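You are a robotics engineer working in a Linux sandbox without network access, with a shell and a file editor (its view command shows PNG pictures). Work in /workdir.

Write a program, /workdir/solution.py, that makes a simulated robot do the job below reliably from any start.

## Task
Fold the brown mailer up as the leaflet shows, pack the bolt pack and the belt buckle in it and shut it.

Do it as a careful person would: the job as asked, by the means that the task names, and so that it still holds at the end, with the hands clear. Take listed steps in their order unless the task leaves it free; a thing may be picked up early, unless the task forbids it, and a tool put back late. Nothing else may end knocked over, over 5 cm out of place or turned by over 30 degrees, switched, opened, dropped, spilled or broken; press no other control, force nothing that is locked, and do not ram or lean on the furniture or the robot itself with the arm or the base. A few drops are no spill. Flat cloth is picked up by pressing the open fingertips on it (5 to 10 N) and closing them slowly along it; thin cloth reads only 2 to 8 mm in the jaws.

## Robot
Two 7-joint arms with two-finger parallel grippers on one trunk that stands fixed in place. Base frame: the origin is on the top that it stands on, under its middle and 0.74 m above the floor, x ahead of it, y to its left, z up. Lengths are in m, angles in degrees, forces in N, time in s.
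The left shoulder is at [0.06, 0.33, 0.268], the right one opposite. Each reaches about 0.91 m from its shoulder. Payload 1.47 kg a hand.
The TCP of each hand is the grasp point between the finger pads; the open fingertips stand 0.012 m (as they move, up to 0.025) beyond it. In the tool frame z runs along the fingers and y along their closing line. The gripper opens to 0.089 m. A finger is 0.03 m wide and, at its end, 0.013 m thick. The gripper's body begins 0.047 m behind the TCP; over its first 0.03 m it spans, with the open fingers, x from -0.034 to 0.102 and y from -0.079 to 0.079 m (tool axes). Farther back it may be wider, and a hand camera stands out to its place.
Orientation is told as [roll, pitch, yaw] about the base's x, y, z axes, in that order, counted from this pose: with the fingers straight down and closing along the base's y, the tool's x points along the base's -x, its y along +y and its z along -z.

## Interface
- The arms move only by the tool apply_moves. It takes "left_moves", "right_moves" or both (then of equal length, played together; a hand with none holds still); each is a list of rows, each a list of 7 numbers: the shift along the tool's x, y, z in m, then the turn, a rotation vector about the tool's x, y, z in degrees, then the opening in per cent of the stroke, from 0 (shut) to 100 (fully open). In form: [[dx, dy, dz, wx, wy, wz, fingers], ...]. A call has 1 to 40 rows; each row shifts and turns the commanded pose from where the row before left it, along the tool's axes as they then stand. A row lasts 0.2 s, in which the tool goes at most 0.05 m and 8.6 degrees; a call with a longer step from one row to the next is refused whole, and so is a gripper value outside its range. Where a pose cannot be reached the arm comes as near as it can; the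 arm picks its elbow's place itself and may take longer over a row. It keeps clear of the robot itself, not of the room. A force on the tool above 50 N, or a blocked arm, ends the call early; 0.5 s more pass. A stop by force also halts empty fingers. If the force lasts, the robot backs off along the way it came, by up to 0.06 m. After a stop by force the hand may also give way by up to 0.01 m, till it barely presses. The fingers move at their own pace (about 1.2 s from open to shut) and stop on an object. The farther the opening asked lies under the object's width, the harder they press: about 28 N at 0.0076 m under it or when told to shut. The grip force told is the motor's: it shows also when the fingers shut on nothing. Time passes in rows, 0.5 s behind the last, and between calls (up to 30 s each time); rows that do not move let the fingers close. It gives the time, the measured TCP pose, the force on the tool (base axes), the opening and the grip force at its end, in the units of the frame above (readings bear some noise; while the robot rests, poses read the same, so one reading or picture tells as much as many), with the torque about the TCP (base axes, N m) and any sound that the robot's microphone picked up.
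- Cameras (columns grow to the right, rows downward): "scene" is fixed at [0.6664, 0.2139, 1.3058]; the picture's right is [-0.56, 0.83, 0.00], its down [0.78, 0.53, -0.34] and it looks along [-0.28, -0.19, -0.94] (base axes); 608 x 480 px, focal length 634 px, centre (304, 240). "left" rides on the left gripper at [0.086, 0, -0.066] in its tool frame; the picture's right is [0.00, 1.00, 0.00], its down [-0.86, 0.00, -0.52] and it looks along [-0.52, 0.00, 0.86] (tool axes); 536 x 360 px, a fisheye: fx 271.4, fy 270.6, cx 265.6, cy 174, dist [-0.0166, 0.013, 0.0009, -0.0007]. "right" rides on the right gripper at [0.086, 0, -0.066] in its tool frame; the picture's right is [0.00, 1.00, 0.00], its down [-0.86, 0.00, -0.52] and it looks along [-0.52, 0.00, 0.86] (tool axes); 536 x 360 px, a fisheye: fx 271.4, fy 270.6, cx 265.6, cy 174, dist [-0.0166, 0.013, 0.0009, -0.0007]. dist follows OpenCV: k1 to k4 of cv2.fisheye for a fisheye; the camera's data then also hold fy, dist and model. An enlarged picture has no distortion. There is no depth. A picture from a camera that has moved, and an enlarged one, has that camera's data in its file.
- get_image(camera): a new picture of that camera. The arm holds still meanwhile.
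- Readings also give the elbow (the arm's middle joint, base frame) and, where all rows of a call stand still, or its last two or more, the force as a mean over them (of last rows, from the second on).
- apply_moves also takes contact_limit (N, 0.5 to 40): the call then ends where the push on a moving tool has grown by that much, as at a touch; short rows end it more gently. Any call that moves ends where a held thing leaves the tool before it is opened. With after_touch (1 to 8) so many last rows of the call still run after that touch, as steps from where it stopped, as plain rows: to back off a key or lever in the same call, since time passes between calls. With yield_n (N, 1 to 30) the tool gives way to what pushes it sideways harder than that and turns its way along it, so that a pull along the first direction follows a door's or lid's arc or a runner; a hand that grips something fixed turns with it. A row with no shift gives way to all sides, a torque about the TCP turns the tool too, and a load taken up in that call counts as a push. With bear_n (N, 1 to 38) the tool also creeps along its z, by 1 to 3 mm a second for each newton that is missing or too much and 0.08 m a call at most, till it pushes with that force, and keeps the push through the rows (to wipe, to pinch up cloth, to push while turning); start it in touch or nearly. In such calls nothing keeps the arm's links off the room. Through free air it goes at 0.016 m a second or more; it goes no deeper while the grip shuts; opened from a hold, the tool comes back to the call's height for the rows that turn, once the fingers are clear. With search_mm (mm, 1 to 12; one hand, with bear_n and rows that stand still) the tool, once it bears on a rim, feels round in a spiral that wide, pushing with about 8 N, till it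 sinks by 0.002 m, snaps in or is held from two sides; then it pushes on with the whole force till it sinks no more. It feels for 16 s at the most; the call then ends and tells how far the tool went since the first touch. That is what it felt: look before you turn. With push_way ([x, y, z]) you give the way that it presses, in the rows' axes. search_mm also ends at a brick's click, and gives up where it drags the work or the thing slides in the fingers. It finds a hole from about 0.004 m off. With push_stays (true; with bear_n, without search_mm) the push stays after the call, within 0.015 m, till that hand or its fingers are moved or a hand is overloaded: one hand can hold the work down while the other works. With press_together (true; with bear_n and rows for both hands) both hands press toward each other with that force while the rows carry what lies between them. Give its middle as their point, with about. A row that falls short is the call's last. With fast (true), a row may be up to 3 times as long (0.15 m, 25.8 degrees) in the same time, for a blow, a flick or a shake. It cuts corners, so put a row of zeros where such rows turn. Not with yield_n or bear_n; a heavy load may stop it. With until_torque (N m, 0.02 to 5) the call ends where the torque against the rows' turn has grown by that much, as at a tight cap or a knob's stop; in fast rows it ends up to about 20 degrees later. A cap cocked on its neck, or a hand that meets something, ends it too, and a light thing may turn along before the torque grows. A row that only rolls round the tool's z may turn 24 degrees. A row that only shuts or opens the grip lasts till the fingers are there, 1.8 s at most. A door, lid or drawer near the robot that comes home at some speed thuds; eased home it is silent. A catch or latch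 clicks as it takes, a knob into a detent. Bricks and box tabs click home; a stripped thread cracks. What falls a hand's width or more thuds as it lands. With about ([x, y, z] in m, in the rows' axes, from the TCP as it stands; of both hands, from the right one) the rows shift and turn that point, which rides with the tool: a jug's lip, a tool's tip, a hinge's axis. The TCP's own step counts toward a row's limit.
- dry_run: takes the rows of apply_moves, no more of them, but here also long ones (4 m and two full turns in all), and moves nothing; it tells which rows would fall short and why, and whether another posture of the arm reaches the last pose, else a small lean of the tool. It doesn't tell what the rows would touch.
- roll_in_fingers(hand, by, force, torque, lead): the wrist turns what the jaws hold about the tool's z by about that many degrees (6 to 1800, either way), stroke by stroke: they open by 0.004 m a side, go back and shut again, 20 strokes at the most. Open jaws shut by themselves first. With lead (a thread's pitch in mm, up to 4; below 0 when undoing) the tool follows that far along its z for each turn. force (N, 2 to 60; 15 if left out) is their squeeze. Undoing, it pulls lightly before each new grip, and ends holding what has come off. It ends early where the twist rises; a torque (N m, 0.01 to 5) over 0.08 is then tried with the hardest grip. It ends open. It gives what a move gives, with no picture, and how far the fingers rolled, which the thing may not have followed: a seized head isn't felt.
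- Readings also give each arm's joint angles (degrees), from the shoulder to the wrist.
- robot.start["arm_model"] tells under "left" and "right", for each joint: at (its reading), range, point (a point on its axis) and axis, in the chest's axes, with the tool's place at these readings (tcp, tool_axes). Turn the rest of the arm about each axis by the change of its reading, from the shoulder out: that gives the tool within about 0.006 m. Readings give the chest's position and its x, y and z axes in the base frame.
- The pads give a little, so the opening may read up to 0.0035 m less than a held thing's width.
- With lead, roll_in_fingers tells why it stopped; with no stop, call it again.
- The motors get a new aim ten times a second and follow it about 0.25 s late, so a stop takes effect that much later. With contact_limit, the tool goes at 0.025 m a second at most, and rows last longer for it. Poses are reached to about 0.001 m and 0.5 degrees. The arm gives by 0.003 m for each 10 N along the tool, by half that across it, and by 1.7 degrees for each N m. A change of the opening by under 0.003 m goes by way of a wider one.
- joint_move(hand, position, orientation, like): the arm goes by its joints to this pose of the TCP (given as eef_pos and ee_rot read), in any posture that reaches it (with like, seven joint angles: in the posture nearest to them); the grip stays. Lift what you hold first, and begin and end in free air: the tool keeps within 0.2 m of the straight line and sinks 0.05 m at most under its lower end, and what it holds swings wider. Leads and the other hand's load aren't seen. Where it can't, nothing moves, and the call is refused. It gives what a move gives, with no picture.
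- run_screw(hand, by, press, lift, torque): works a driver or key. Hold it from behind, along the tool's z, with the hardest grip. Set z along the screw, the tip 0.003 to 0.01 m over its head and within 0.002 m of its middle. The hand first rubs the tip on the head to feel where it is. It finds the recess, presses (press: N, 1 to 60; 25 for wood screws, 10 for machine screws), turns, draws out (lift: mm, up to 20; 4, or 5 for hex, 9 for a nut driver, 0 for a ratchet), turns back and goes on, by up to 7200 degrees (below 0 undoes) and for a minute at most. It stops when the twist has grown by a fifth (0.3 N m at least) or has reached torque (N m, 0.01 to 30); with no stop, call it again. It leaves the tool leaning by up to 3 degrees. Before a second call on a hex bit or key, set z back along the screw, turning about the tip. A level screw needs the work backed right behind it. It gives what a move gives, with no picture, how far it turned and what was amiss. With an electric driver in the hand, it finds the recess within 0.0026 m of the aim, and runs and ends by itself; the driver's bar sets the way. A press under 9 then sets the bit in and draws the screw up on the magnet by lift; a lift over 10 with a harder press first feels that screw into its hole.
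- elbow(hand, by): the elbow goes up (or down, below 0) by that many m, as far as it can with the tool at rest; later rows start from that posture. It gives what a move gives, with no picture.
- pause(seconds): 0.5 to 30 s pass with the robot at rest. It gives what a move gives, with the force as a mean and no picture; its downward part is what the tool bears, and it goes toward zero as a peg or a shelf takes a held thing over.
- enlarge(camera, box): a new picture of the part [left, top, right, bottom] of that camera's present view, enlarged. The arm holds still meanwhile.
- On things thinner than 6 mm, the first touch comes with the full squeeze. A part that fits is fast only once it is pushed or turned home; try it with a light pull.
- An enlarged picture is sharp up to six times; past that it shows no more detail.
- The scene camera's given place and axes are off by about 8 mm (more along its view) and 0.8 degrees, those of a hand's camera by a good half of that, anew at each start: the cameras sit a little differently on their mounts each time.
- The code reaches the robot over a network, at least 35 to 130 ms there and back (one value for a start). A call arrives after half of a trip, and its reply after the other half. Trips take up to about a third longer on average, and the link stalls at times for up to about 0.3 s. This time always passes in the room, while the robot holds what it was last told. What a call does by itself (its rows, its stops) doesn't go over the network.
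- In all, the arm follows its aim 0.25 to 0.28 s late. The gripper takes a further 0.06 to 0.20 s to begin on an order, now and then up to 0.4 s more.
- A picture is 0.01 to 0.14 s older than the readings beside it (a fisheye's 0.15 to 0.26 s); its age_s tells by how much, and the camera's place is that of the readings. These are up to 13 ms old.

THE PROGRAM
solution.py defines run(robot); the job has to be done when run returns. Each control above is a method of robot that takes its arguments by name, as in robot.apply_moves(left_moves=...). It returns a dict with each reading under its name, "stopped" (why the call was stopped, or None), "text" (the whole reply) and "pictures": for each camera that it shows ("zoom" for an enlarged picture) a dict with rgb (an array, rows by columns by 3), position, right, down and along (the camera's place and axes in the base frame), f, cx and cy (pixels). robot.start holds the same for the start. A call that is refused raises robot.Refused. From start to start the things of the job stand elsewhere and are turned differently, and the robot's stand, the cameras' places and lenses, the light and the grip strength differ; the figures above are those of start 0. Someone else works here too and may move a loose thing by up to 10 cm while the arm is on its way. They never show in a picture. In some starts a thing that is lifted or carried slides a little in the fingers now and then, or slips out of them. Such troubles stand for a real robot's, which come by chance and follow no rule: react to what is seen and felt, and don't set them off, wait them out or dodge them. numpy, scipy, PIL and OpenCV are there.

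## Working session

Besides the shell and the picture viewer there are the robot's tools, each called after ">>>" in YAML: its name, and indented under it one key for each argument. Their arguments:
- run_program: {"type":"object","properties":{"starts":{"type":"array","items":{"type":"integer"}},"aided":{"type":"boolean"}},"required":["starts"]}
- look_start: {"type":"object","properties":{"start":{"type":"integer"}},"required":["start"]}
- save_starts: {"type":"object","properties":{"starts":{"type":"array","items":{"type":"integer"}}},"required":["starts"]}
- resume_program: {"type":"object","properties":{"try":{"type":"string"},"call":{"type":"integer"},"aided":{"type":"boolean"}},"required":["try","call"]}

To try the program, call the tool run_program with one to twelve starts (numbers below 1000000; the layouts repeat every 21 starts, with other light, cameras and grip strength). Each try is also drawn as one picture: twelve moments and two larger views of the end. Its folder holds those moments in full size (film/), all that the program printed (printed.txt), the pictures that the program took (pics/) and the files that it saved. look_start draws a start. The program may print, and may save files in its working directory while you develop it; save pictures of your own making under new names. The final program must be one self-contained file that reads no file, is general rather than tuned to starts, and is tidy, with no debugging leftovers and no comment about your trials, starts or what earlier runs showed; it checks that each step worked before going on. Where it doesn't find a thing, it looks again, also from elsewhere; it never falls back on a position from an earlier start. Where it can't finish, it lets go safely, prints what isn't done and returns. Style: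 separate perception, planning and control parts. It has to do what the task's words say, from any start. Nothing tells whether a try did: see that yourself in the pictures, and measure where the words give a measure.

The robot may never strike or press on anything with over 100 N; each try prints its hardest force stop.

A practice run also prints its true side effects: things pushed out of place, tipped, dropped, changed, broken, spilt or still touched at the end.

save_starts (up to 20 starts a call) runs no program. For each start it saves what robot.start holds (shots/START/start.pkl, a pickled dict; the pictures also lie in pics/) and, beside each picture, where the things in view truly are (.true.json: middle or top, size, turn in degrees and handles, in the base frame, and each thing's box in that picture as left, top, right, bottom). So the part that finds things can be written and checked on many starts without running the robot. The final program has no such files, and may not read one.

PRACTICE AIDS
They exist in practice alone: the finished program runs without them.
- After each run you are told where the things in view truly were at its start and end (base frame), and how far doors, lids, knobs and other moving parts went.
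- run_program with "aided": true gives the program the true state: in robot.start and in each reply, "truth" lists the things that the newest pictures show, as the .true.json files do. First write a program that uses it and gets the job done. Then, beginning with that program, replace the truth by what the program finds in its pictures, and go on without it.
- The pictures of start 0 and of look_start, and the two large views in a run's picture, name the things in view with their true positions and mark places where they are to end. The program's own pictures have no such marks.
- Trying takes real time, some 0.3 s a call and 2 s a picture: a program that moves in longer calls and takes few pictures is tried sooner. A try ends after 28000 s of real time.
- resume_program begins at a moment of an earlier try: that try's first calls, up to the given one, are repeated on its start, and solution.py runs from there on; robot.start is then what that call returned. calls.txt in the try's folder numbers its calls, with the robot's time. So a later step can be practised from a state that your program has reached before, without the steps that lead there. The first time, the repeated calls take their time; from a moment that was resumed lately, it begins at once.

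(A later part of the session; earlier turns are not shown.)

```bash
cd /workdir; ls; ls src dev; wc -l src/*.py
```

```text
dev
pics
runs
shots
solution.py
src
start0
dev:
carve.py
dbg.py
e1.py
e10.py
e11.py
e12.py
e2.py
e3.py
e4.py
e5.py
e6.py
e7.py
e8.py
e9.py
edge.py
fake.py
flt.py
hook.py
kin.py
last.sh
lib.py
map.py
mk.sh
mont.py
off.py
old_strokes.py
pk.py
plan.py
rect.py
s1.py
s2.py
s3.py
s4.py
s5.py
s6.py
s7.py
s8.py
src_v1
t1.py
t10.py
t11.py
t12.py
t13.py
t14.py
t15.py
t16.py
t17.py
t18.py
t19.py
t2.py
t20.py
t21.py
t22.py
t23.py
t3.py
t4.py
t5.py
t6.py
t7.py
t8.py
t9.py
viz.py

src:
a_base.py
b_arm.py
c_see.py
d_strokes.py
e_control.py
f_job.py
  145 src/a_base.py
  203 src/b_arm.py
  318 src/c_see.py
  249 src/d_strokes.py
  153 src/e_control.py
  367 src/f_job.py
 1435 total
```

```bash
cd /workdir; cat src/a_base.py src/b_arm.py
```

```text
"""Folds a roll-end mailer, packs a bolt pack and a belt buckle in it and shuts it."""
import re
from functools import partial
from itertools import islice

import cv2
import numpy as np
from scipy import ndimage
from scipy.spatial.transform import Rotation

OTHER = {'left': 'right', 'right': 'left'}
UP = np.array([0., 0., 1.])


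class Trouble(Exception):
    """A step cannot be done, or did not work."""


class NoWay(Trouble):
    """Trouble that is known before anything has moved."""


# ====================================================================== geometry

def sin(deg):
    return np.sin(np.radians(deg))


def cos(deg):
    return np.cos(np.radians(deg))


def unit(v):
    v = np.asarray(v, float)
    return v / np.linalg.norm(v)


def turn(axis, deg):
    return Rotation.from_rotvec(unit(axis) * np.radians(deg)).as_matrix()


def wrap(deg):
    return (deg + 180) % 360 - 180


def bearing(azimuth, elevation):
    return np.array([cos(azimuth) * cos(elevation), sin(azimuth) * cos(elevation), sin(elevation)])


class Frame:
    """A frame on the table top. With side = -1 its first axis is mirrored."""

    def __init__(self, x, y, yaw, side=1):
        self.x, self.y, self.yaw, self.side = x, y, yaw, side
        self.origin = np.array([x, y, 0.])
        self.axes = turn(UP, yaw) * [side, 1, 1]

    def mirrored(self, side):
        return Frame(self.x, self.y, self.yaw, side)

    def to_base(self, points):
        return np.asarray(points, float) @ self.axes.T + self.origin

    def from_base(self, points):
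        return (np.asarray(points, float) - self.origin) @ self.axes

    def hand(self, tip, back, camera, width=0.):
        """The hand whose fingertips flank `tip`, with its wrist towards `back` and its camera towards `camera`."""
        z = -unit(self.axes @ back)
        y = unit(np.cross(z, self.axes @ camera))
        return Hand(self.to_base(tip) - z * finger_reach(width), np.stack([np.cross(y, z), y, z], 1), width)


STROKE = 0.089
FINGERS_DOWN = np.diag([-1., 1., -1.])


def finger_reach(width):
    """How far the fingertips stand beyond the TCP; the fingers swing on parallel links."""
    swing = (width / 2 - 0.009) / 0.055
    return 0.012 + 0.055 * (np.sqrt(1 - swing ** 2) - 0.7644)


class Hand:
    """A pose of the TCP with an opening of the fingers."""

    def __init__(self, p, R, width):
        self.p, self.R, self.width = np.asarray(p, float), R, width

    def shifted(self, by):
        return Hand(self.p + by, self.R, self.width)

    def backed(self, by):
        return self.shifted(-by * self.R[:, 2])

    def opened(self, width):
        return Hand(self.p, self.R, width)

    def flipped(self):
        return Hand(self.p, self.R * [-1, -1, 1], self.width)


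def between(path, step, swing):
    """The path cut into pieces no longer than `step` and `swing`, without its first pose."""
    out = []
    for a, b in zip(path, path[1:]):
        spin = Rotation.from_matrix(a.R.T @ b.R).as_rotvec()
        n = max(1, int(np.ceil(max(np.linalg.norm(b.p - a.p) / step, np.degrees(np.linalg.norm(spin)) / swing) - 1e-6)))
        out += [Hand(a.p + (b.p - a.p) * i / n, a.R @ Rotation.from_rotvec(spin * i / n).as_matrix(), b.width)
                for i in range(1, n + 1)]
    return out


# ====================================================================== the mailer
# Its frame: u along the front wall, v from the front wall to the lid, z up, from the middle of its floor.

U, V = np.array([1., 0., 0.]), np.array([0., 1., 0.])
CARD, HALF_DEPTH, WALL, LID, WING_HINGE = .003, .0565, .063, .1096, .0827
EAR = [(.09, .0595), (.138, .0595), (.142, .0635), (.142, .1012), (.1175, .115), (.09, .117)]
WING = [(.0827, .1225), (.0905, .124), (.103, .1305), (.117, .1425), (.1355, .168), (.1355, .2025), (.0827, .222)]
TUCK = [(.077, .229), (.077, .2645), (.0755, .272), (.071, .2786), (.0647, .283), (.057, .2845)]


def mirrored(outline, u=1, v=1):
    return [(u * a, v * b) for a, b in outline]


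def both_halves(half, u=1, v=1):
    return half + mirrored(half, u, v)[::-1]


# Each panel: the panel that it hangs on, a point and the direction of that crease, and its outline in the flat blank.
PANELS = {'floor': (None, (0, 0), (1, 0), both_halves([(.0933, -.0565), (.0933, .0565)], u=-1)),
          'front': ('floor', (0, -.0565), (-1, 0), both_halves([(.09, -.0565), (.09, -.1192)], u=-1)),
          'back': ('floor', (0, .0565), (1, 0), both_halves([(.09, .0565), (.09, .1194)], u=-1)),
          'lid': ('back', (0, .1194), (1, 0), both_halves([(.0827, .1194), (.0827, .229)], u=-1)),
          'tuck': ('lid', (0, .229), (1, 0), both_halves(TUCK, u=-1))}
for s in (1, -1):
    PANELS.update({
        ('front ear', s): ('front', (s * .09, 0), (0, -s), mirrored(EAR, s, -1)),
        ('back ear', s): ('back', (s * .09, 0), (0, -s), mirrored(EAR, s)),
        ('outer', s): ('floor', (s * .0933, 0), (0, -s), both_halves([(s * .0933, .0577), (s * .1562, .0577)], v=-1)),
        ('top', s): (('outer', s), (s * .1562, 0), (0, -s), both_halves([(s * .1562, .053), (s * .163, .053)], v=-1)),
        ('inner', s): (('top', s), (s * .163, 0), (0, -s), both_halves([(s * .163, .053), (s * .2245, .0505)], v=-1)),
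        ('wing', s): ('lid', (s * WING_HINGE, 0), (0, -s), mirrored(WING, s))})


# ====================================================================== planning: the arms

# The right arm stretched upwards, from its shoulder; the left arm is its mirror image.
JOINT_POINTS = np.array([[0, 0, 0], [0, 0, 0], [0, 0, .293], [.0525, 0, .293], [-.025, 0, .6355],
                         [-.025, 0, .6355], [-.101, 0, .7325]])
TCP_POINT, TCP_AXES = np.array([-.101, 0, .8825]), np.diag([-1., -1., 1.])
JOINT_LOW = np.array([-175, -116, -175, -3, -175, -95, -175.])
JOINT_HIGH = np.array([175, 118, 175, 181, 175, 178, 175.])
SHOULDER = {'left': np.array([.06, .33, .268]), 'right': np.array([.06, -.33, .268])}
# Spheres that cover the links (link, x, y, z, radius) and the hand (x, y, z, radius in tool axes).
LINK_SPHERES = np.array([
    [0, 0, 0, -.22, .052], [0, 0, 0, -.15, .048], [1, 0, 0, -.07, .047], [1, 0, 0, 0, .047], [1, 0, .03, 0, .047],
    [2, 0, .08, 0, .047], [2, 0, .085, .06, .042], [2, 0, .075, .11, .047], [2, 0, .03, .14, .045],
    [2, 0, 0, .17, .045], [3, 0, 0, .21, .042], [3, .025, .005, .255, .043], [3, .0525, .02, .293, .045],
    [3, .0525, -.02, .293, .045], [4, .0525, -.085, .293, .048], [4, .015, -.09, .33, .048],
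    [4, -.02, -.08, .37, .048], [4, -.025, -.02, .4, .042], [4, -.025, 0, .44, .04], [4, -.025, 0, .48, .04],
    [5, -.025, -.01, .5, .04], [5, -.025, -.045, .54, .032], [5, -.025, -.058, .59, .03],
    [5, -.025, -.045, .6355, .04], [6, -.025, .015, .6355, .042], [6, -.06, .01, .6355, .042],
    [6, -.101, 0, .625, .042], [6, -.101, 0, .68, .04], [6, -.101, 0, .73, .04]])
HAND_SPHERES = np.array([
    [0, 0, -.115, .04], [0, .022, -.075, .032], [0, -.022, -.075, .032], [0, .07, -.053, .014],
    [0, -.07, -.053, .014], [0, .055, -.07, .014], [0, -.055, -.07, .014], [.088, 0, -.07, .018],
    [.06, 0, -.095, .012], [-.058, 0, -.1, .025], [0, 0, -.03, .025], [0, 0, .005, .018]])
RADIUS = np.r_[LINK_SPHERES[:, 4], HAND_SPHERES[:, 3]]
LINK = np.r_[LINK_SPHERES[:, 0], np.full(len(HAND_SPHERES), 7)].astype(int)
FINGER = np.arange(len(LINK)) >= len(LINK) - 2


def handedness(arm):
    return -1 if arm == 'left' else 1


def chain(arm, joints):
    """Rotation and shift of each link for a batch of postures."""
    q = np.radians(np.atleast_2d(joints))
    R, t = np.empty((8, len(q), 3, 3)), np.empty((8, len(q), 3))
    R[0], t[0] = np.eye(3), SHOULDER[arm]
    for i in range(7):
        step, c, s = np.zeros((len(q), 3, 3)), np.cos(q[:, i]), np.sin(q[:, i])
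        a, b, s = (0, 1, s * handedness(arm)) if i % 2 == 0 else (2, 0, s)
        step[:, a, a], step[:, b, b], step[:, b, a], step[:, a, b], step[:, 3 - a - b, 3 - a - b] = c, c, s, -s, 1
        R[i + 1] = R[i] @ step
        t[i + 1] = t[i] + (R[i] - R[i + 1]) @ JOINT_POINTS[i]
    return R, t


def tool_pose(arm, joints):
    R, t = chain(arm, joints)
    return R[7] @ TCP_POINT + t[7], R[7] @ TCP_AXES


def solve(arm, hand, joints, rounds):
    """Least-motion inverse kinematics from a batch of postures; also tells which of them arrive."""
    q = np.array(np.atleast_2d(joints), float)
    for k in range(rounds + 1):
        R, t = chain(arm, q)
        tcp = R[7] @ TCP_POINT + t[7]
        miss = np.c_[hand.p - tcp, .3 * Rotation.from_matrix(hand.R @ (R[7] @ TCP_AXES).transpose(0, 2, 1)).as_rotvec()]
        worst = np.abs(miss).max(1)
        if k == rounds or worst.max() < 2e-4:
            return q, worst < 6e-4
        axes = np.stack([R[i][:, :, 1] if i % 2 else R[i][:, :, 2] * handedness(arm) for i in range(7)], 1)
        levers = tcp[:, None] - np.stack([R[i] @ JOINT_POINTS[i] + t[i] for i in range(7)], 1)
        J = np.concatenate([np.cross(axes, levers), .3 * axes], 2)
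        dq = (J @ np.linalg.solve(J.transpose(0, 2, 1) @ J + 1e-5 * np.eye(6), miss[..., None]))[..., 0]
        dq *= np.minimum(1, .4 / (np.abs(dq).max(1, keepdims=True) + 1e-9))
        q = np.clip(q + np.degrees(dq), JOINT_LOW, JOINT_HIGH)


def spheres(arm, joints):
    R, t = chain(arm, joints)
    centres = np.vstack([LINK_SPHERES[:, 1:4] * [1, handedness(arm), 1], TCP_POINT + HAND_SPHERES[:, :3] @ TCP_AXES.T])
    return np.einsum('knij,kj->nki', R[LINK], centres) + t[LINK].transpose(1, 0, 2)


def box_gap(centres, low, high):
    outside = np.maximum(np.asarray(low) - centres, centres - np.asarray(high))
    return np.linalg.norm(np.maximum(outside, 0), axis=-1) + np.minimum(outside.max(-1), 0)


def sphere_gap(a, radius_a, b, radius_b):
    square = (a * a).sum(-1)[:, :, None] + (b * b).sum(-1)[:, None] - 2 * a @ b.transpose(0, 2, 1)
    return (np.sqrt(np.maximum(square, 0)) - radius_a[:, None] - radius_b).min((1, 2))


class Room:
    """What the arms have to keep clear of, told from the table's front left corner."""

    def __init__(self, front=.37, end=.45):
        self.front, self.end = front, end
        self.fixed = [((front - .235, end + .02, -1), (front - .2, end + .06, 2)),        # shelf post
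                      ((-1, end + .02, .24), (front - .2, 2, .30)),                       # shelf boards
                      ((-1, end + .02, .68), (front - .2, 2, .76)),
                      ((-1, -2, -1), (front - .68, 2, 2)),                                # wall
                      ((-1, -.25, -1), (front - .47, .25, .33)),                          # leaflets
                      ((-1, -1.2, -1), (front - .42, end - .95, .33)),
                      ((-.02, -.02, -1), (.02, .02, 1.2)), ((-.07, -.035, -1), (.075, .035, .115))]   # trunk
        self.table = ((-1, -2, -.1), (front, end, .035))
        self.work = []

    def gap(self, arm, joints, other, at=()):
        """The least clearance in each posture. The hand may be close to what `at` names: 'table' or 'work'."""
        c = spheres(arm, joints)
        moving, body = LINK >= 2, (LINK == 7) & ~FINGER
        low, near = ((LINK >= 3) & ((LINK < 7) | (name not in at)) for name in ('table', 'work'))
        gaps = [(box_gap(c[:, moving], *box) - RADIUS[moving]).min(1) for box in self.fixed]
        gaps.append((box_gap(c[:, low], *self.table) - RADIUS[low]).min(1))
        gaps.append((box_gap(c[:, body], (-1, -2, -.04), (self.front, self.end, -.008)) - RADIUS[body]).min(1))
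        gaps += [(box_gap(frame.from_base(c[:, near]), *box) - RADIUS[near]).min(1) for frame, box in self.work]
        for a, b in ((LINK >= 5, LINK <= 2), (LINK == 7, (LINK == 3) | (LINK == 4))):
            gaps.append(sphere_gap(c[:, a], RADIUS[a], c[:, b], RADIUS[b]))
        if other is not None:
            gaps.append(sphere_gap(c[:, moving], RADIUS[moving], spheres(OTHER[arm], other), RADIUS))
        return np.min(gaps, 0)


def follow(arm, joints, path):
    """The postures along a path of the hand, for a batch of first postures."""
    track, arrived = [], True
    for hand in [path[0]] + between(path, .04, 14):
        joints, good = solve(arm, hand, joints, 5)
        track.append(joints)
        arrived = arrived & good
    return np.array(track), arrived


def comfort(room, arm, track, other, at):
    """A length that grows with clearance and with the distance from joint limits and from a straight wrist or elbow."""
    gap = room.gap(arm, track.reshape(-1, 7), other, at).reshape(track.shape[:2]).min(0)
    slack = np.minimum(track - JOINT_LOW, JOINT_HIGH - track) + [0, 0, 0, 12, 0, 0, 0]
    slack = np.minimum(slack.min(2), np.minimum(np.abs(track[..., 5]), track[..., 3] - 15)).min(0)
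    return np.minimum(np.minimum(gap, .0016 * slack), .04)


def best_postures(room, arm, paths, now, other, at=('table', 'work'), tries=140):
    """(comfort, index of the path, first posture) for ways to work along one of the paths, the best first."""
    seeds = np.random.default_rng(0).uniform([-90, -50, -90, 60, -170, -70, -150], [110, 80, 150, 160, 170, 130, 150], (tries, 7))
    seeds[:tries // 2, 4] *= .35
    seeds[:tries // 2, 5] = 65
    seeds[0] = now
    found = []
    for index, path in enumerate(paths):
        first, good = solve(arm, path[0], seeds, 30)
        if good.any():
            track, good = follow(arm, first[good], path)
            track = track[:, good]
            if good.any():
                found += [(c, index, q) for c, q in zip(comfort(room, arm, track, other, at), track[0])]
    return sorted(found, key=lambda f: 2.5e-5 * np.linalg.norm(f[2] - now) - f[0])


def route(room, arm, start, goal, other):
    """Postures through which straight joint moves lead clear from start to goal, or None."""
    ends = np.array([start, goal])
    end_gaps = room.gap(arm, ends, other)

    def free(a, b):
        line = np.linspace(a, b, int(np.abs(b - a).max() / 3) + 3)
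        tcp = tool_pose(arm, line)[0]
        chord = np.linspace(tcp[0], tcp[-1], len(tcp))
        if np.linalg.norm(tcp - chord, axis=1).max() > .17 or tcp[:, 2].min() < min(tcp[0, 2], tcp[-1, 2]) - .04:
            return False
        away = np.abs(line[:, None] - ends).max(2)
        wanted = np.minimum(.03, (end_gaps - .003 + .0005 * away).min(1))
        return bool((room.gap(arm, line, other) > wanted).all())

    rng = np.random.default_rng(0)
    trees = [[[start]], [[goal]]]
    way = [start, goal] if free(start, goal) else None
    for k in range(1500):
        if way:
            break
        grown, far = trees[k % 2], trees[1 - k % 2]
        aim = np.clip(ends[rng.integers(2)] + rng.normal(size=7) * rng.uniform(15, 70), JOINT_LOW + 8, JOINT_HIGH - 8)
        branch = min(grown, key=lambda b: np.linalg.norm(b[-1] - aim))
        tip = branch[-1] + (aim - branch[-1]) * min(1, rng.uniform(15, 70) / np.linalg.norm(aim - branch[-1]))
        if not free(branch[-1], tip):
            continue
        grown.append(branch + [tip])
        meeting = min(far, key=lambda b: np.linalg.norm(b[-1] - tip))
        steps = list(np.linspace(tip, meeting[-1], int(np.linalg.norm(meeting[-1] - tip) / 70) + 2))
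        if all(free(a, b) for a, b in zip(steps, steps[1:])):
            way = (branch + steps[:-1] + meeting[::-1])[::-1 if k % 2 else 1]
    if way is None:
        return None
    short, i = [], 0
    while i < len(way) - 1:
        i = next(j for j in range(len(way) - 1, i, -1) if j == i + 1 or free(way[i], way[j]))
        short.append(way[i])
    return short


def robot_spheres(reading):
    """Spheres that cover both arms and their fingers, as the readings tell them."""
    centres, radii = [], []
    for arm in OTHER:
        joints, half = reading[arm + '_joint angles'], reading[arm + '_gripper_width'] / 2 + .008
        (p,), (R,) = tool_pose(arm, joints)
        centres += [spheres(arm, joints)[0], p + np.array([(0, y, z) for y in (-half, half) for z in (.008, -.02)]) @ R.T]
        radii += [RADIUS + .004, np.full(4, .021)]
    return np.concatenate(centres), np.concatenate(radii)
```

```bash
cd /workdir; cat src/c_see.py
```

```text
# ====================================================================== perception: pictures

class Picture:
    """A picture of a hand camera, read as maps of colours: 1 for yes, -1 for no, 0 where the robot hides the view.

    `mount` is the camera's own error (shift and turn in its axes), which all its pictures share."""

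    def __init__(self, data, mount, robot_spheres):
        self.place, self.mount = np.array(data['position'], float), mount
        self.axes = Rotation.from_matrix(np.array([data['right'], data['down'], data['along']]).T).as_matrix()
        self.focal, self.centre = np.array([data['f'], data['fy']]), np.array([data['cx'], data['cy']])
        self.lens = [*data['dist'][::-1], 1]
        smooth = cv2.GaussianBlur(data['rgb'].astype(np.float32), (0, 0), .8) + 8
        self.maps = {'clear': self.unhidden(smooth, *robot_spheres)}
        # Colours are told relative to the light blue table, which takes out the camera's cast and exposure.
        colour = np.log(np.dstack([smooth[..., [0, 2]] / smooth[..., 1:2], smooth.mean(2)]))
        table = np.stack(np.meshgrid(np.arange(.02, .31, .004), np.arange(-.5, .39, .004), [0.]), -1).reshape(-1, 3)
        pixels = self.project(table)
        column, row = pixels[self.read('clear', pixels) > .99].astype(int).T
        if len(row) < 500:
            raise NoWay('the table is not in view')
        coolness = colour[row, column] @ (-1, 1, 0)
        bluish = colour[row, column][coolness > np.percentile(coolness, 92) - .1]
        reddish, blue, light = (colour - np.median(bluish, 0)).transpose(2, 0, 1)
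        warmth = (reddish - blue) / 2
        is_table = np.minimum((.08 - np.hypot(reddish, blue) / 1.41) / .04, (light + .85) / .2)
        is_card = np.minimum((.1 - np.abs(warmth - .395)) / .03, (light + 1.9) / .2)
        maps = dict(table=is_table, card=is_card, ground=np.maximum(is_table, is_card), red=(reddish - .65) / .1,
                    blue=(-.08 - warmth) / .04, dark=np.minimum((-.6 - light) / .2, (.28 - warmth) / .03),
                    white=np.minimum((.08 - np.abs(warmth - .14)) / .03, (light + .7) / .2))
        self.maps.update({name: np.clip(value, -1, 1) * self.maps['clear'] for name, value in maps.items()})
        self.maps.update(warmth=np.clip(warmth, 0, .42) / .2, thing=-self.maps['ground'], other=-self.maps['card'])

    def unhidden(self, image, centres, radii):
        rows, columns = image.shape[:2]
        off = (np.dstack(np.meshgrid(np.arange(1.5, columns, 4), np.arange(1.5, rows, 4))) - self.centre) / self.focal
        angle = np.linalg.norm(off, axis=2, keepdims=True)
        rays = np.dstack([off * np.sinc(angle / np.pi), np.cos(angle)]) @ self.axes.T
        reach = np.linalg.norm(centres - self.place, axis=1)
        far = reach > radii + .025
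        hidden = (rays @ (centres - self.place)[far].T > np.sqrt(reach[far] ** 2 - radii[far] ** 2)).any(2)
        clear = cv2.resize((~hidden).astype(np.uint8), (columns, rows), interpolation=cv2.INTER_NEAREST)
        return cv2.erode(clear * (angle.repeat(4, 0).repeat(4, 1)[:rows, :columns, 0] < 1.08), np.ones((5, 5)),
                         borderValue=0).astype(np.float32)

    @property
    def eye(self):
        return self.place + self.axes @ self.mount[:3]

    def project(self, points):
        d = (points - self.eye) @ (self.axes @ Rotation.from_rotvec(self.mount[3:]).as_matrix())
        off = np.hypot(d[..., 0], d[..., 1]) + 1e-12
        angle = np.minimum(np.arctan2(off, d[..., 2]), 1.5)
        return d[..., :2] * (angle * np.polyval(self.lens, angle ** 2) / off)[..., None] * self.focal + self.centre

    def read(self, name, pixels):
        return ndimage.map_coordinates(self.maps[name], np.moveaxis(pixels[..., ::-1], -1, 0), order=1)

    def at(self, name, points):
        return self.read(name, self.project(points))


# ====================================================================== perception: shapes

class Slab:
    """A convex prism with sample points: `fill` on its middle plane and `rim` (point, tangent, outward) on its edges."""

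    def __init__(self, outline, low, high, pitch):
        corners = np.array(outline, float)
        corners = corners[cv2.convexHull(corners.astype(np.float32), returnPoints=False)[:, 0]]
        self.normals, self.offsets, rim = [UP, -UP], [high, -low], []
        for a, b in zip(corners, np.roll(corners, -1, 0)):
            along = unit(np.r_[b - a, 0])
            out, n = np.cross(along, UP), int(np.linalg.norm(b - a) / pitch + .7)
            self.normals.append(out)
            self.offsets.append(out[:2] @ a)
            rim += [(np.r_[a + (b - a) * (i + .5) / n, z], along, out + up * UP)
                    for i in range(n) for z, up in ((low, -1), (high, 1))]
            rim += [(np.r_[p, z], UP, out + way * along) for p, way in ((a, -1), (b, 1))
                    for z in np.arange(low + pitch, high - pitch / 2, 2 * pitch)]
        self.normals, self.offsets, self.rim = np.array(self.normals), np.array(self.offsets), np.array(rim)
        grid = np.stack(np.meshgrid(*(np.arange(a + pitch / 2, b, 1.6 * pitch) for a, b in zip(corners.min(0), corners.max(0))),
                                    [(low + high) / 2]), -1).reshape(-1, 3)
        self.fill = grid[(grid @ self.normals.T < self.offsets).all(1)]

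    def crossed(self, eye, points):
        """Which lines of sight pass through the slab."""
        with np.errstate(divide='ignore', invalid='ignore'):
            rate = (points - eye) @ self.normals.T
            depth = (self.offsets - self.normals @ eye) / rate
        return np.where(rate < 0, depth, 0).max(1) < np.where(rate >= 0, depth, np.inf).min(1)


class Body:
    """Slabs that are placed by `values`: x, y, yaw and whatever else moves."""

    @property
    def frame(self):
        return Frame(*self.values[:3])

    def put(self, frame):
        self.values[:3] = frame.x, frame.y, frame.yaw

    def rim(self):
        return np.concatenate([slab.rim @ R.T + np.outer((1, 0, 0), t) for slab, (R, t) in zip(self.slabs, self.placements())])

    def covers(self, eye, points, but=()):
        return np.any([slab.crossed((eye - t) @ R, (points - t) @ R)
                       for i, (slab, (R, t)) in enumerate(zip(self.slabs, self.placements())) if i not in but], 0)

    def surround(self, eye, gap):
        """Points just outside of the body's silhouette."""
        rim = self.rim()[::3]
        points = rim[:, 0] + gap * rim[:, 2]
        return points[~self.covers(eye, points) & ~self.covers(eye, rim[:, 0] + .0003 * rim[:, 2])]


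class Mailer(Body):
    name, contrast, inside, outside = 'mailer', 'warmth', 'card', 'other'
    slabs = [Slab(panel[3], -CARD / 2, CARD / 2, .006) for panel in PANELS.values()]
    keys = list(PANELS)

    def __init__(self):
        self.values = np.zeros(3 + len(PANELS))

    def slot(self, key):
        return 3 + self.keys.index(key)

    def __getitem__(self, key):
        return float(self.values[self.slot(key)])

    def __setitem__(self, key, angle):
        self.values[self.slot(key)] = angle

    def placements(self):
        placed = {None: (self.frame.axes, self.frame.origin + CARD / 2 * UP)}
        creases = np.array([(*panel[2], 0) for panel in PANELS.values()]) * np.radians(self.values[3:, None])
        for (key, (parent, point, _, _)), fold in zip(PANELS.items(), Rotation.from_rotvec(creases).as_matrix()):
            (R, t), point = placed[parent], np.array([*point, 0])
            placed[key] = R @ fold, t + R @ (point - fold @ point)
        return list(placed.values())[1:]

    def fill(self, indices):
        placed = self.placements()
        return [self.slabs[i].fill @ placed[i][0].T + placed[i][1] for i in indices]

    def pattern(self, eye):
        return [('card', np.concatenate(self.fill(range(len(self.slabs))))[::7]), ('other', self.surround(eye, .012)[::2])]

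    def branch(self, key):
        """The indices of a panel and of all that hang on it."""
        return [self.keys.index(key)] + [i for child, panel in PANELS.items() if panel[0] == key for i in self.branch(child)]


class Item(Body):
    """A thing to be packed. It is gripped across its width at `grip` along its length."""
    contrast, inside, outside = 'thing', 'thing', 'ground'

    def __init__(self, name, size, grip, slabs, marks):
        self.name, self.size, self.grip, self.slabs, self.marks = name, size, grip, slabs, marks
        self.values, self.level = np.zeros(3), 0.

    def placements(self):
        return [(self.frame.axes, self.frame.origin + self.level * UP)] * len(self.slabs)

    def pattern(self, eye):
        top = [self.level + self.size[2]]
        return [(colour, self.frame.to_base(np.stack(np.meshgrid(np.linspace(*u, 6), np.linspace(*v, 4), top), -1).reshape(-1, 3)))
                for colour, u, v in self.marks] + [('ground', self.surround(eye, .008)[::2])]


def bolt_pack():
    return Item('bolt pack', (.07, .045, .017), 0, [Slab(both_halves([(.035, -.0225), (.035, .0225)], u=-1), 0, .017, .003)],
                [('white', (-.031, .031), (-.02, .005)), ('blue', (-.031, .031), (.012, .02))])


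def belt_buckle():
    body = both_halves([(-.0125, .0145), (-.003, .019), (.013, .023), (.049, .023)], v=-1)
    tongue = both_halves([(-.049, .004), (-.046, .009), (-.04, .012), (-.012, .012)], v=-1)
    return Item('belt buckle', (.098, .046, .022), .025, [Slab(body, .001, .021, .003), Slab(tongue, .0095, .0125, .003)],
                [('dark', (-.004, .026), (-.013, .013)), ('red', (.035, .045), (-.014, .014))])


# ====================================================================== perception: finding and fitting

def search(body, pictures, xs, ys, yaws):
    """Puts the body where its pattern of colours suits the pictures best, and tells how well: 1 at the most."""
    body.values[:2] = np.mean(xs), np.mean(ys)
    places = np.stack(np.meshgrid(xs, ys, [0.]), -1).reshape(-1, 1, 3)
    best = (-np.inf,)
    for yaw in yaws:
        body.values[2] = yaw
        score = np.mean([picture.at(colour, points - body.frame.origin + places).mean(1)
                         for picture in pictures for colour, points in body.pattern(picture.eye)], 0)
        best = max(best, (score.max(), *places[score.argmax(), 0, :2], yaw))
    body.values[:3] = best[1:]
    return best[0]


def swing_to_fit(mailer, picture, key):
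    """Turns one fold to where its panels cover the most of the card that no other panel explains."""
    expected, branch, scores = mailer[key], mailer.branch(key), {}
    for angle in expected + np.arange(-120, 121, 6):
        if -60 <= angle <= 135:
            mailer[key] = angle
            parts, placed = mailer.fill(branch), mailer.placements()
            points = np.concatenate(parts)
            facing = np.concatenate([np.abs((p - picture.eye) @ placed[i][0][:, 2]) / np.linalg.norm(p - picture.eye, axis=1)
                                     for i, p in zip(branch, parts)])
            alone = ~mailer.covers(picture.eye, points, branch)
            scores[angle] = (facing * alone) @ picture.at('card', points) - .03 * abs(angle - expected)
    mailer[key] = max(scores, key=scores.get)


def match_edges(body, picture, reach):
    """For the rim points on the silhouette: their indices, their normals, the nearest edges in the picture, and which have one."""
    point, along, out = body.rim().transpose(1, 0, 2)
    index = np.flatnonzero(~body.covers(picture.eye, point + .0002 * out) & (picture.at('clear', point) > .99))
    aside = np.cross(along[index], point[index] - picture.eye)
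    aside *= np.sign((aside * out[index]).sum(1, keepdims=True)) / np.linalg.norm(aside, axis=1, keepdims=True)
    wide = ~body.covers(picture.eye, point[index] + .006 * aside)
    index, aside = index[wide], aside[wide]
    here = picture.project(point[index])
    normal = (picture.project(point[index] + .001 * along[index]) - here) @ [[0, 1], [-1, 0]]
    normal *= np.sign(((picture.project(point[index] + .001 * aside) - here) * normal).sum(1, keepdims=True))
    normal /= np.linalg.norm(normal, axis=1, keepdims=True) + 1e-12
    steps = np.arange(-reach, reach + .1, .5)

    def profile(name, shift):
        return picture.read(name, here[:, None] + (steps + shift)[:, None] * normal[:, None])
    drop = profile(body.contrast, -1.5) - profile(body.contrast, 1.5)
    drop *= (profile(body.inside, -3) > 0) & (profile(body.outside, 3) > 0)
    peak = (drop / (1 + (steps / reach) ** 2)).argmax(1)
    weight = np.clip(drop - .6 * drop[np.arange(len(peak)), peak, None], 0, None) * (np.abs(steps - steps[peak, None]) < 2.6)
    offset = weight @ steps / (weight.sum(1) + 1e-9)
    return index, normal, here + offset[:, None] * normal, drop.max(1) > .2


def fit(body, pictures, folds=(), mount=None):
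    """Fits the body's place, the named folds and, if given, the camera's mount to the edges in the pictures.

    Tells which share of the silhouette is borne out in the worst picture; 0 if the place stays uncertain."""
    unknowns = [(body.values, i, spread) for i, spread in enumerate((.02, .02, 10))]
    unknowns += [(body.values, body.slot(key), 4) for key in folds]
    unknowns += [(mount, i, .003 if i < 3 else .005) for i in range(6) if mount is not None]
    moved = np.zeros(len(unknowns))

    def misses():
        points = body.rim()[:, 0]
        return [((edge - picture.project(points[index])) * normal).sum(1) + 99 * ~found
                for picture, (index, normal, edge, found) in zip(pictures, matches)]
    for reach in (16, 12, 8, 5, 4, 3, 3):
        matches = [match_edges(body, picture, reach) for picture in pictures]
        miss, slopes = np.concatenate(misses()), []
        for values, i, spread in unknowns:
            values[i] += spread / 100
            slopes.append(100 * (miss - np.concatenate(misses())))
            values[i] -= spread / 100
        J, step = np.array(slopes).T, np.zeros(len(unknowns))
        for _ in range(6):
            weight = (miss < 50) / (1 + ((miss - J @ step) / (reach / 4)) ** 2) ** 2
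            firmness = J.T * weight @ J + np.eye(len(unknowns))
            step = np.linalg.solve(firmness, J.T * weight @ miss - moved)
        moved += step
        for (values, i, spread), change in zip(unknowns, step):
            values[i] += spread * change
    if (np.sqrt(np.diag(np.linalg.inv(firmness))[:3]) > (.05, .05, .12)).any():
        return 0.
    return min((np.abs(miss) < 1.5).sum() / max(len(miss), 50) for miss in misses())


def around(middle, span, step):
    return middle + np.linspace(-span, span, 2 * round(span / step) + 1)


def locate_mailer(mailer, picture, folds):
    """Finds the mailer near where it is expected, with the named folds at any angle. Tells whether it has."""
    expected = mailer.values.copy()
    loose = [key for key in PANELS if key in folds or mailer[key] not in (0, 90)]
    for span in (0, .13):
        if span:
            search(mailer, [picture], around(expected[0], span, .013), around(expected[1], span, .013), around(expected[2], 48, 6))
        fit(mailer, [picture], loose)
        for key in folds:
            swing_to_fit(mailer, picture, key)
        if fit(mailer, [picture], loose) > .6:
            return True
        mailer.values[:] = expected
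    return False


def locate_item(item, picture, middle, span, box):
    """Finds the item within `span` of `middle`, on the table or in the box. Tells whether it has."""
    expected = item.values.copy()
    score = search(item, [picture], around(middle[0], span, .007), around(middle[1], span, .007), range(0, 360, 12))
    item.level = CARD * bool((np.abs(box.from_base(item.frame.origin)[:2]) < (.09, HALF_DEPTH)).all())
    if score > .35 and fit(item, [picture]) > .55:
        return True
    item.values[:] = expected
    return False


def table_edge(pictures, axis, others):
    """Where the table ends along the base's x or y, from lines of samples at `others` on the other axis."""
    steps = np.arange(.2, .7, .001)
    points = np.zeros((len(steps), len(others), 3))
    points[..., axis], points[..., 1 - axis] = steps[:, None], others
    drops = np.zeros(len(steps))
    for picture in pictures:
        if picture.eye[axis] < .3:
            table, clear = picture.at('table', points), picture.at('clear', points) > .99
            drops[6:-6] += ((table[:-12] - table[12:]) * (clear[:-12] & clear[12:])).sum(1)
    if drops.max() < .2 * len(others):
        raise Trouble("the table's edge is not found")
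    near = np.abs(steps - steps[drops.argmax()]) < .012
    return float(np.average(steps[near], weights=np.clip(drops[near] - drops.max() / 2, 0, None)))
```

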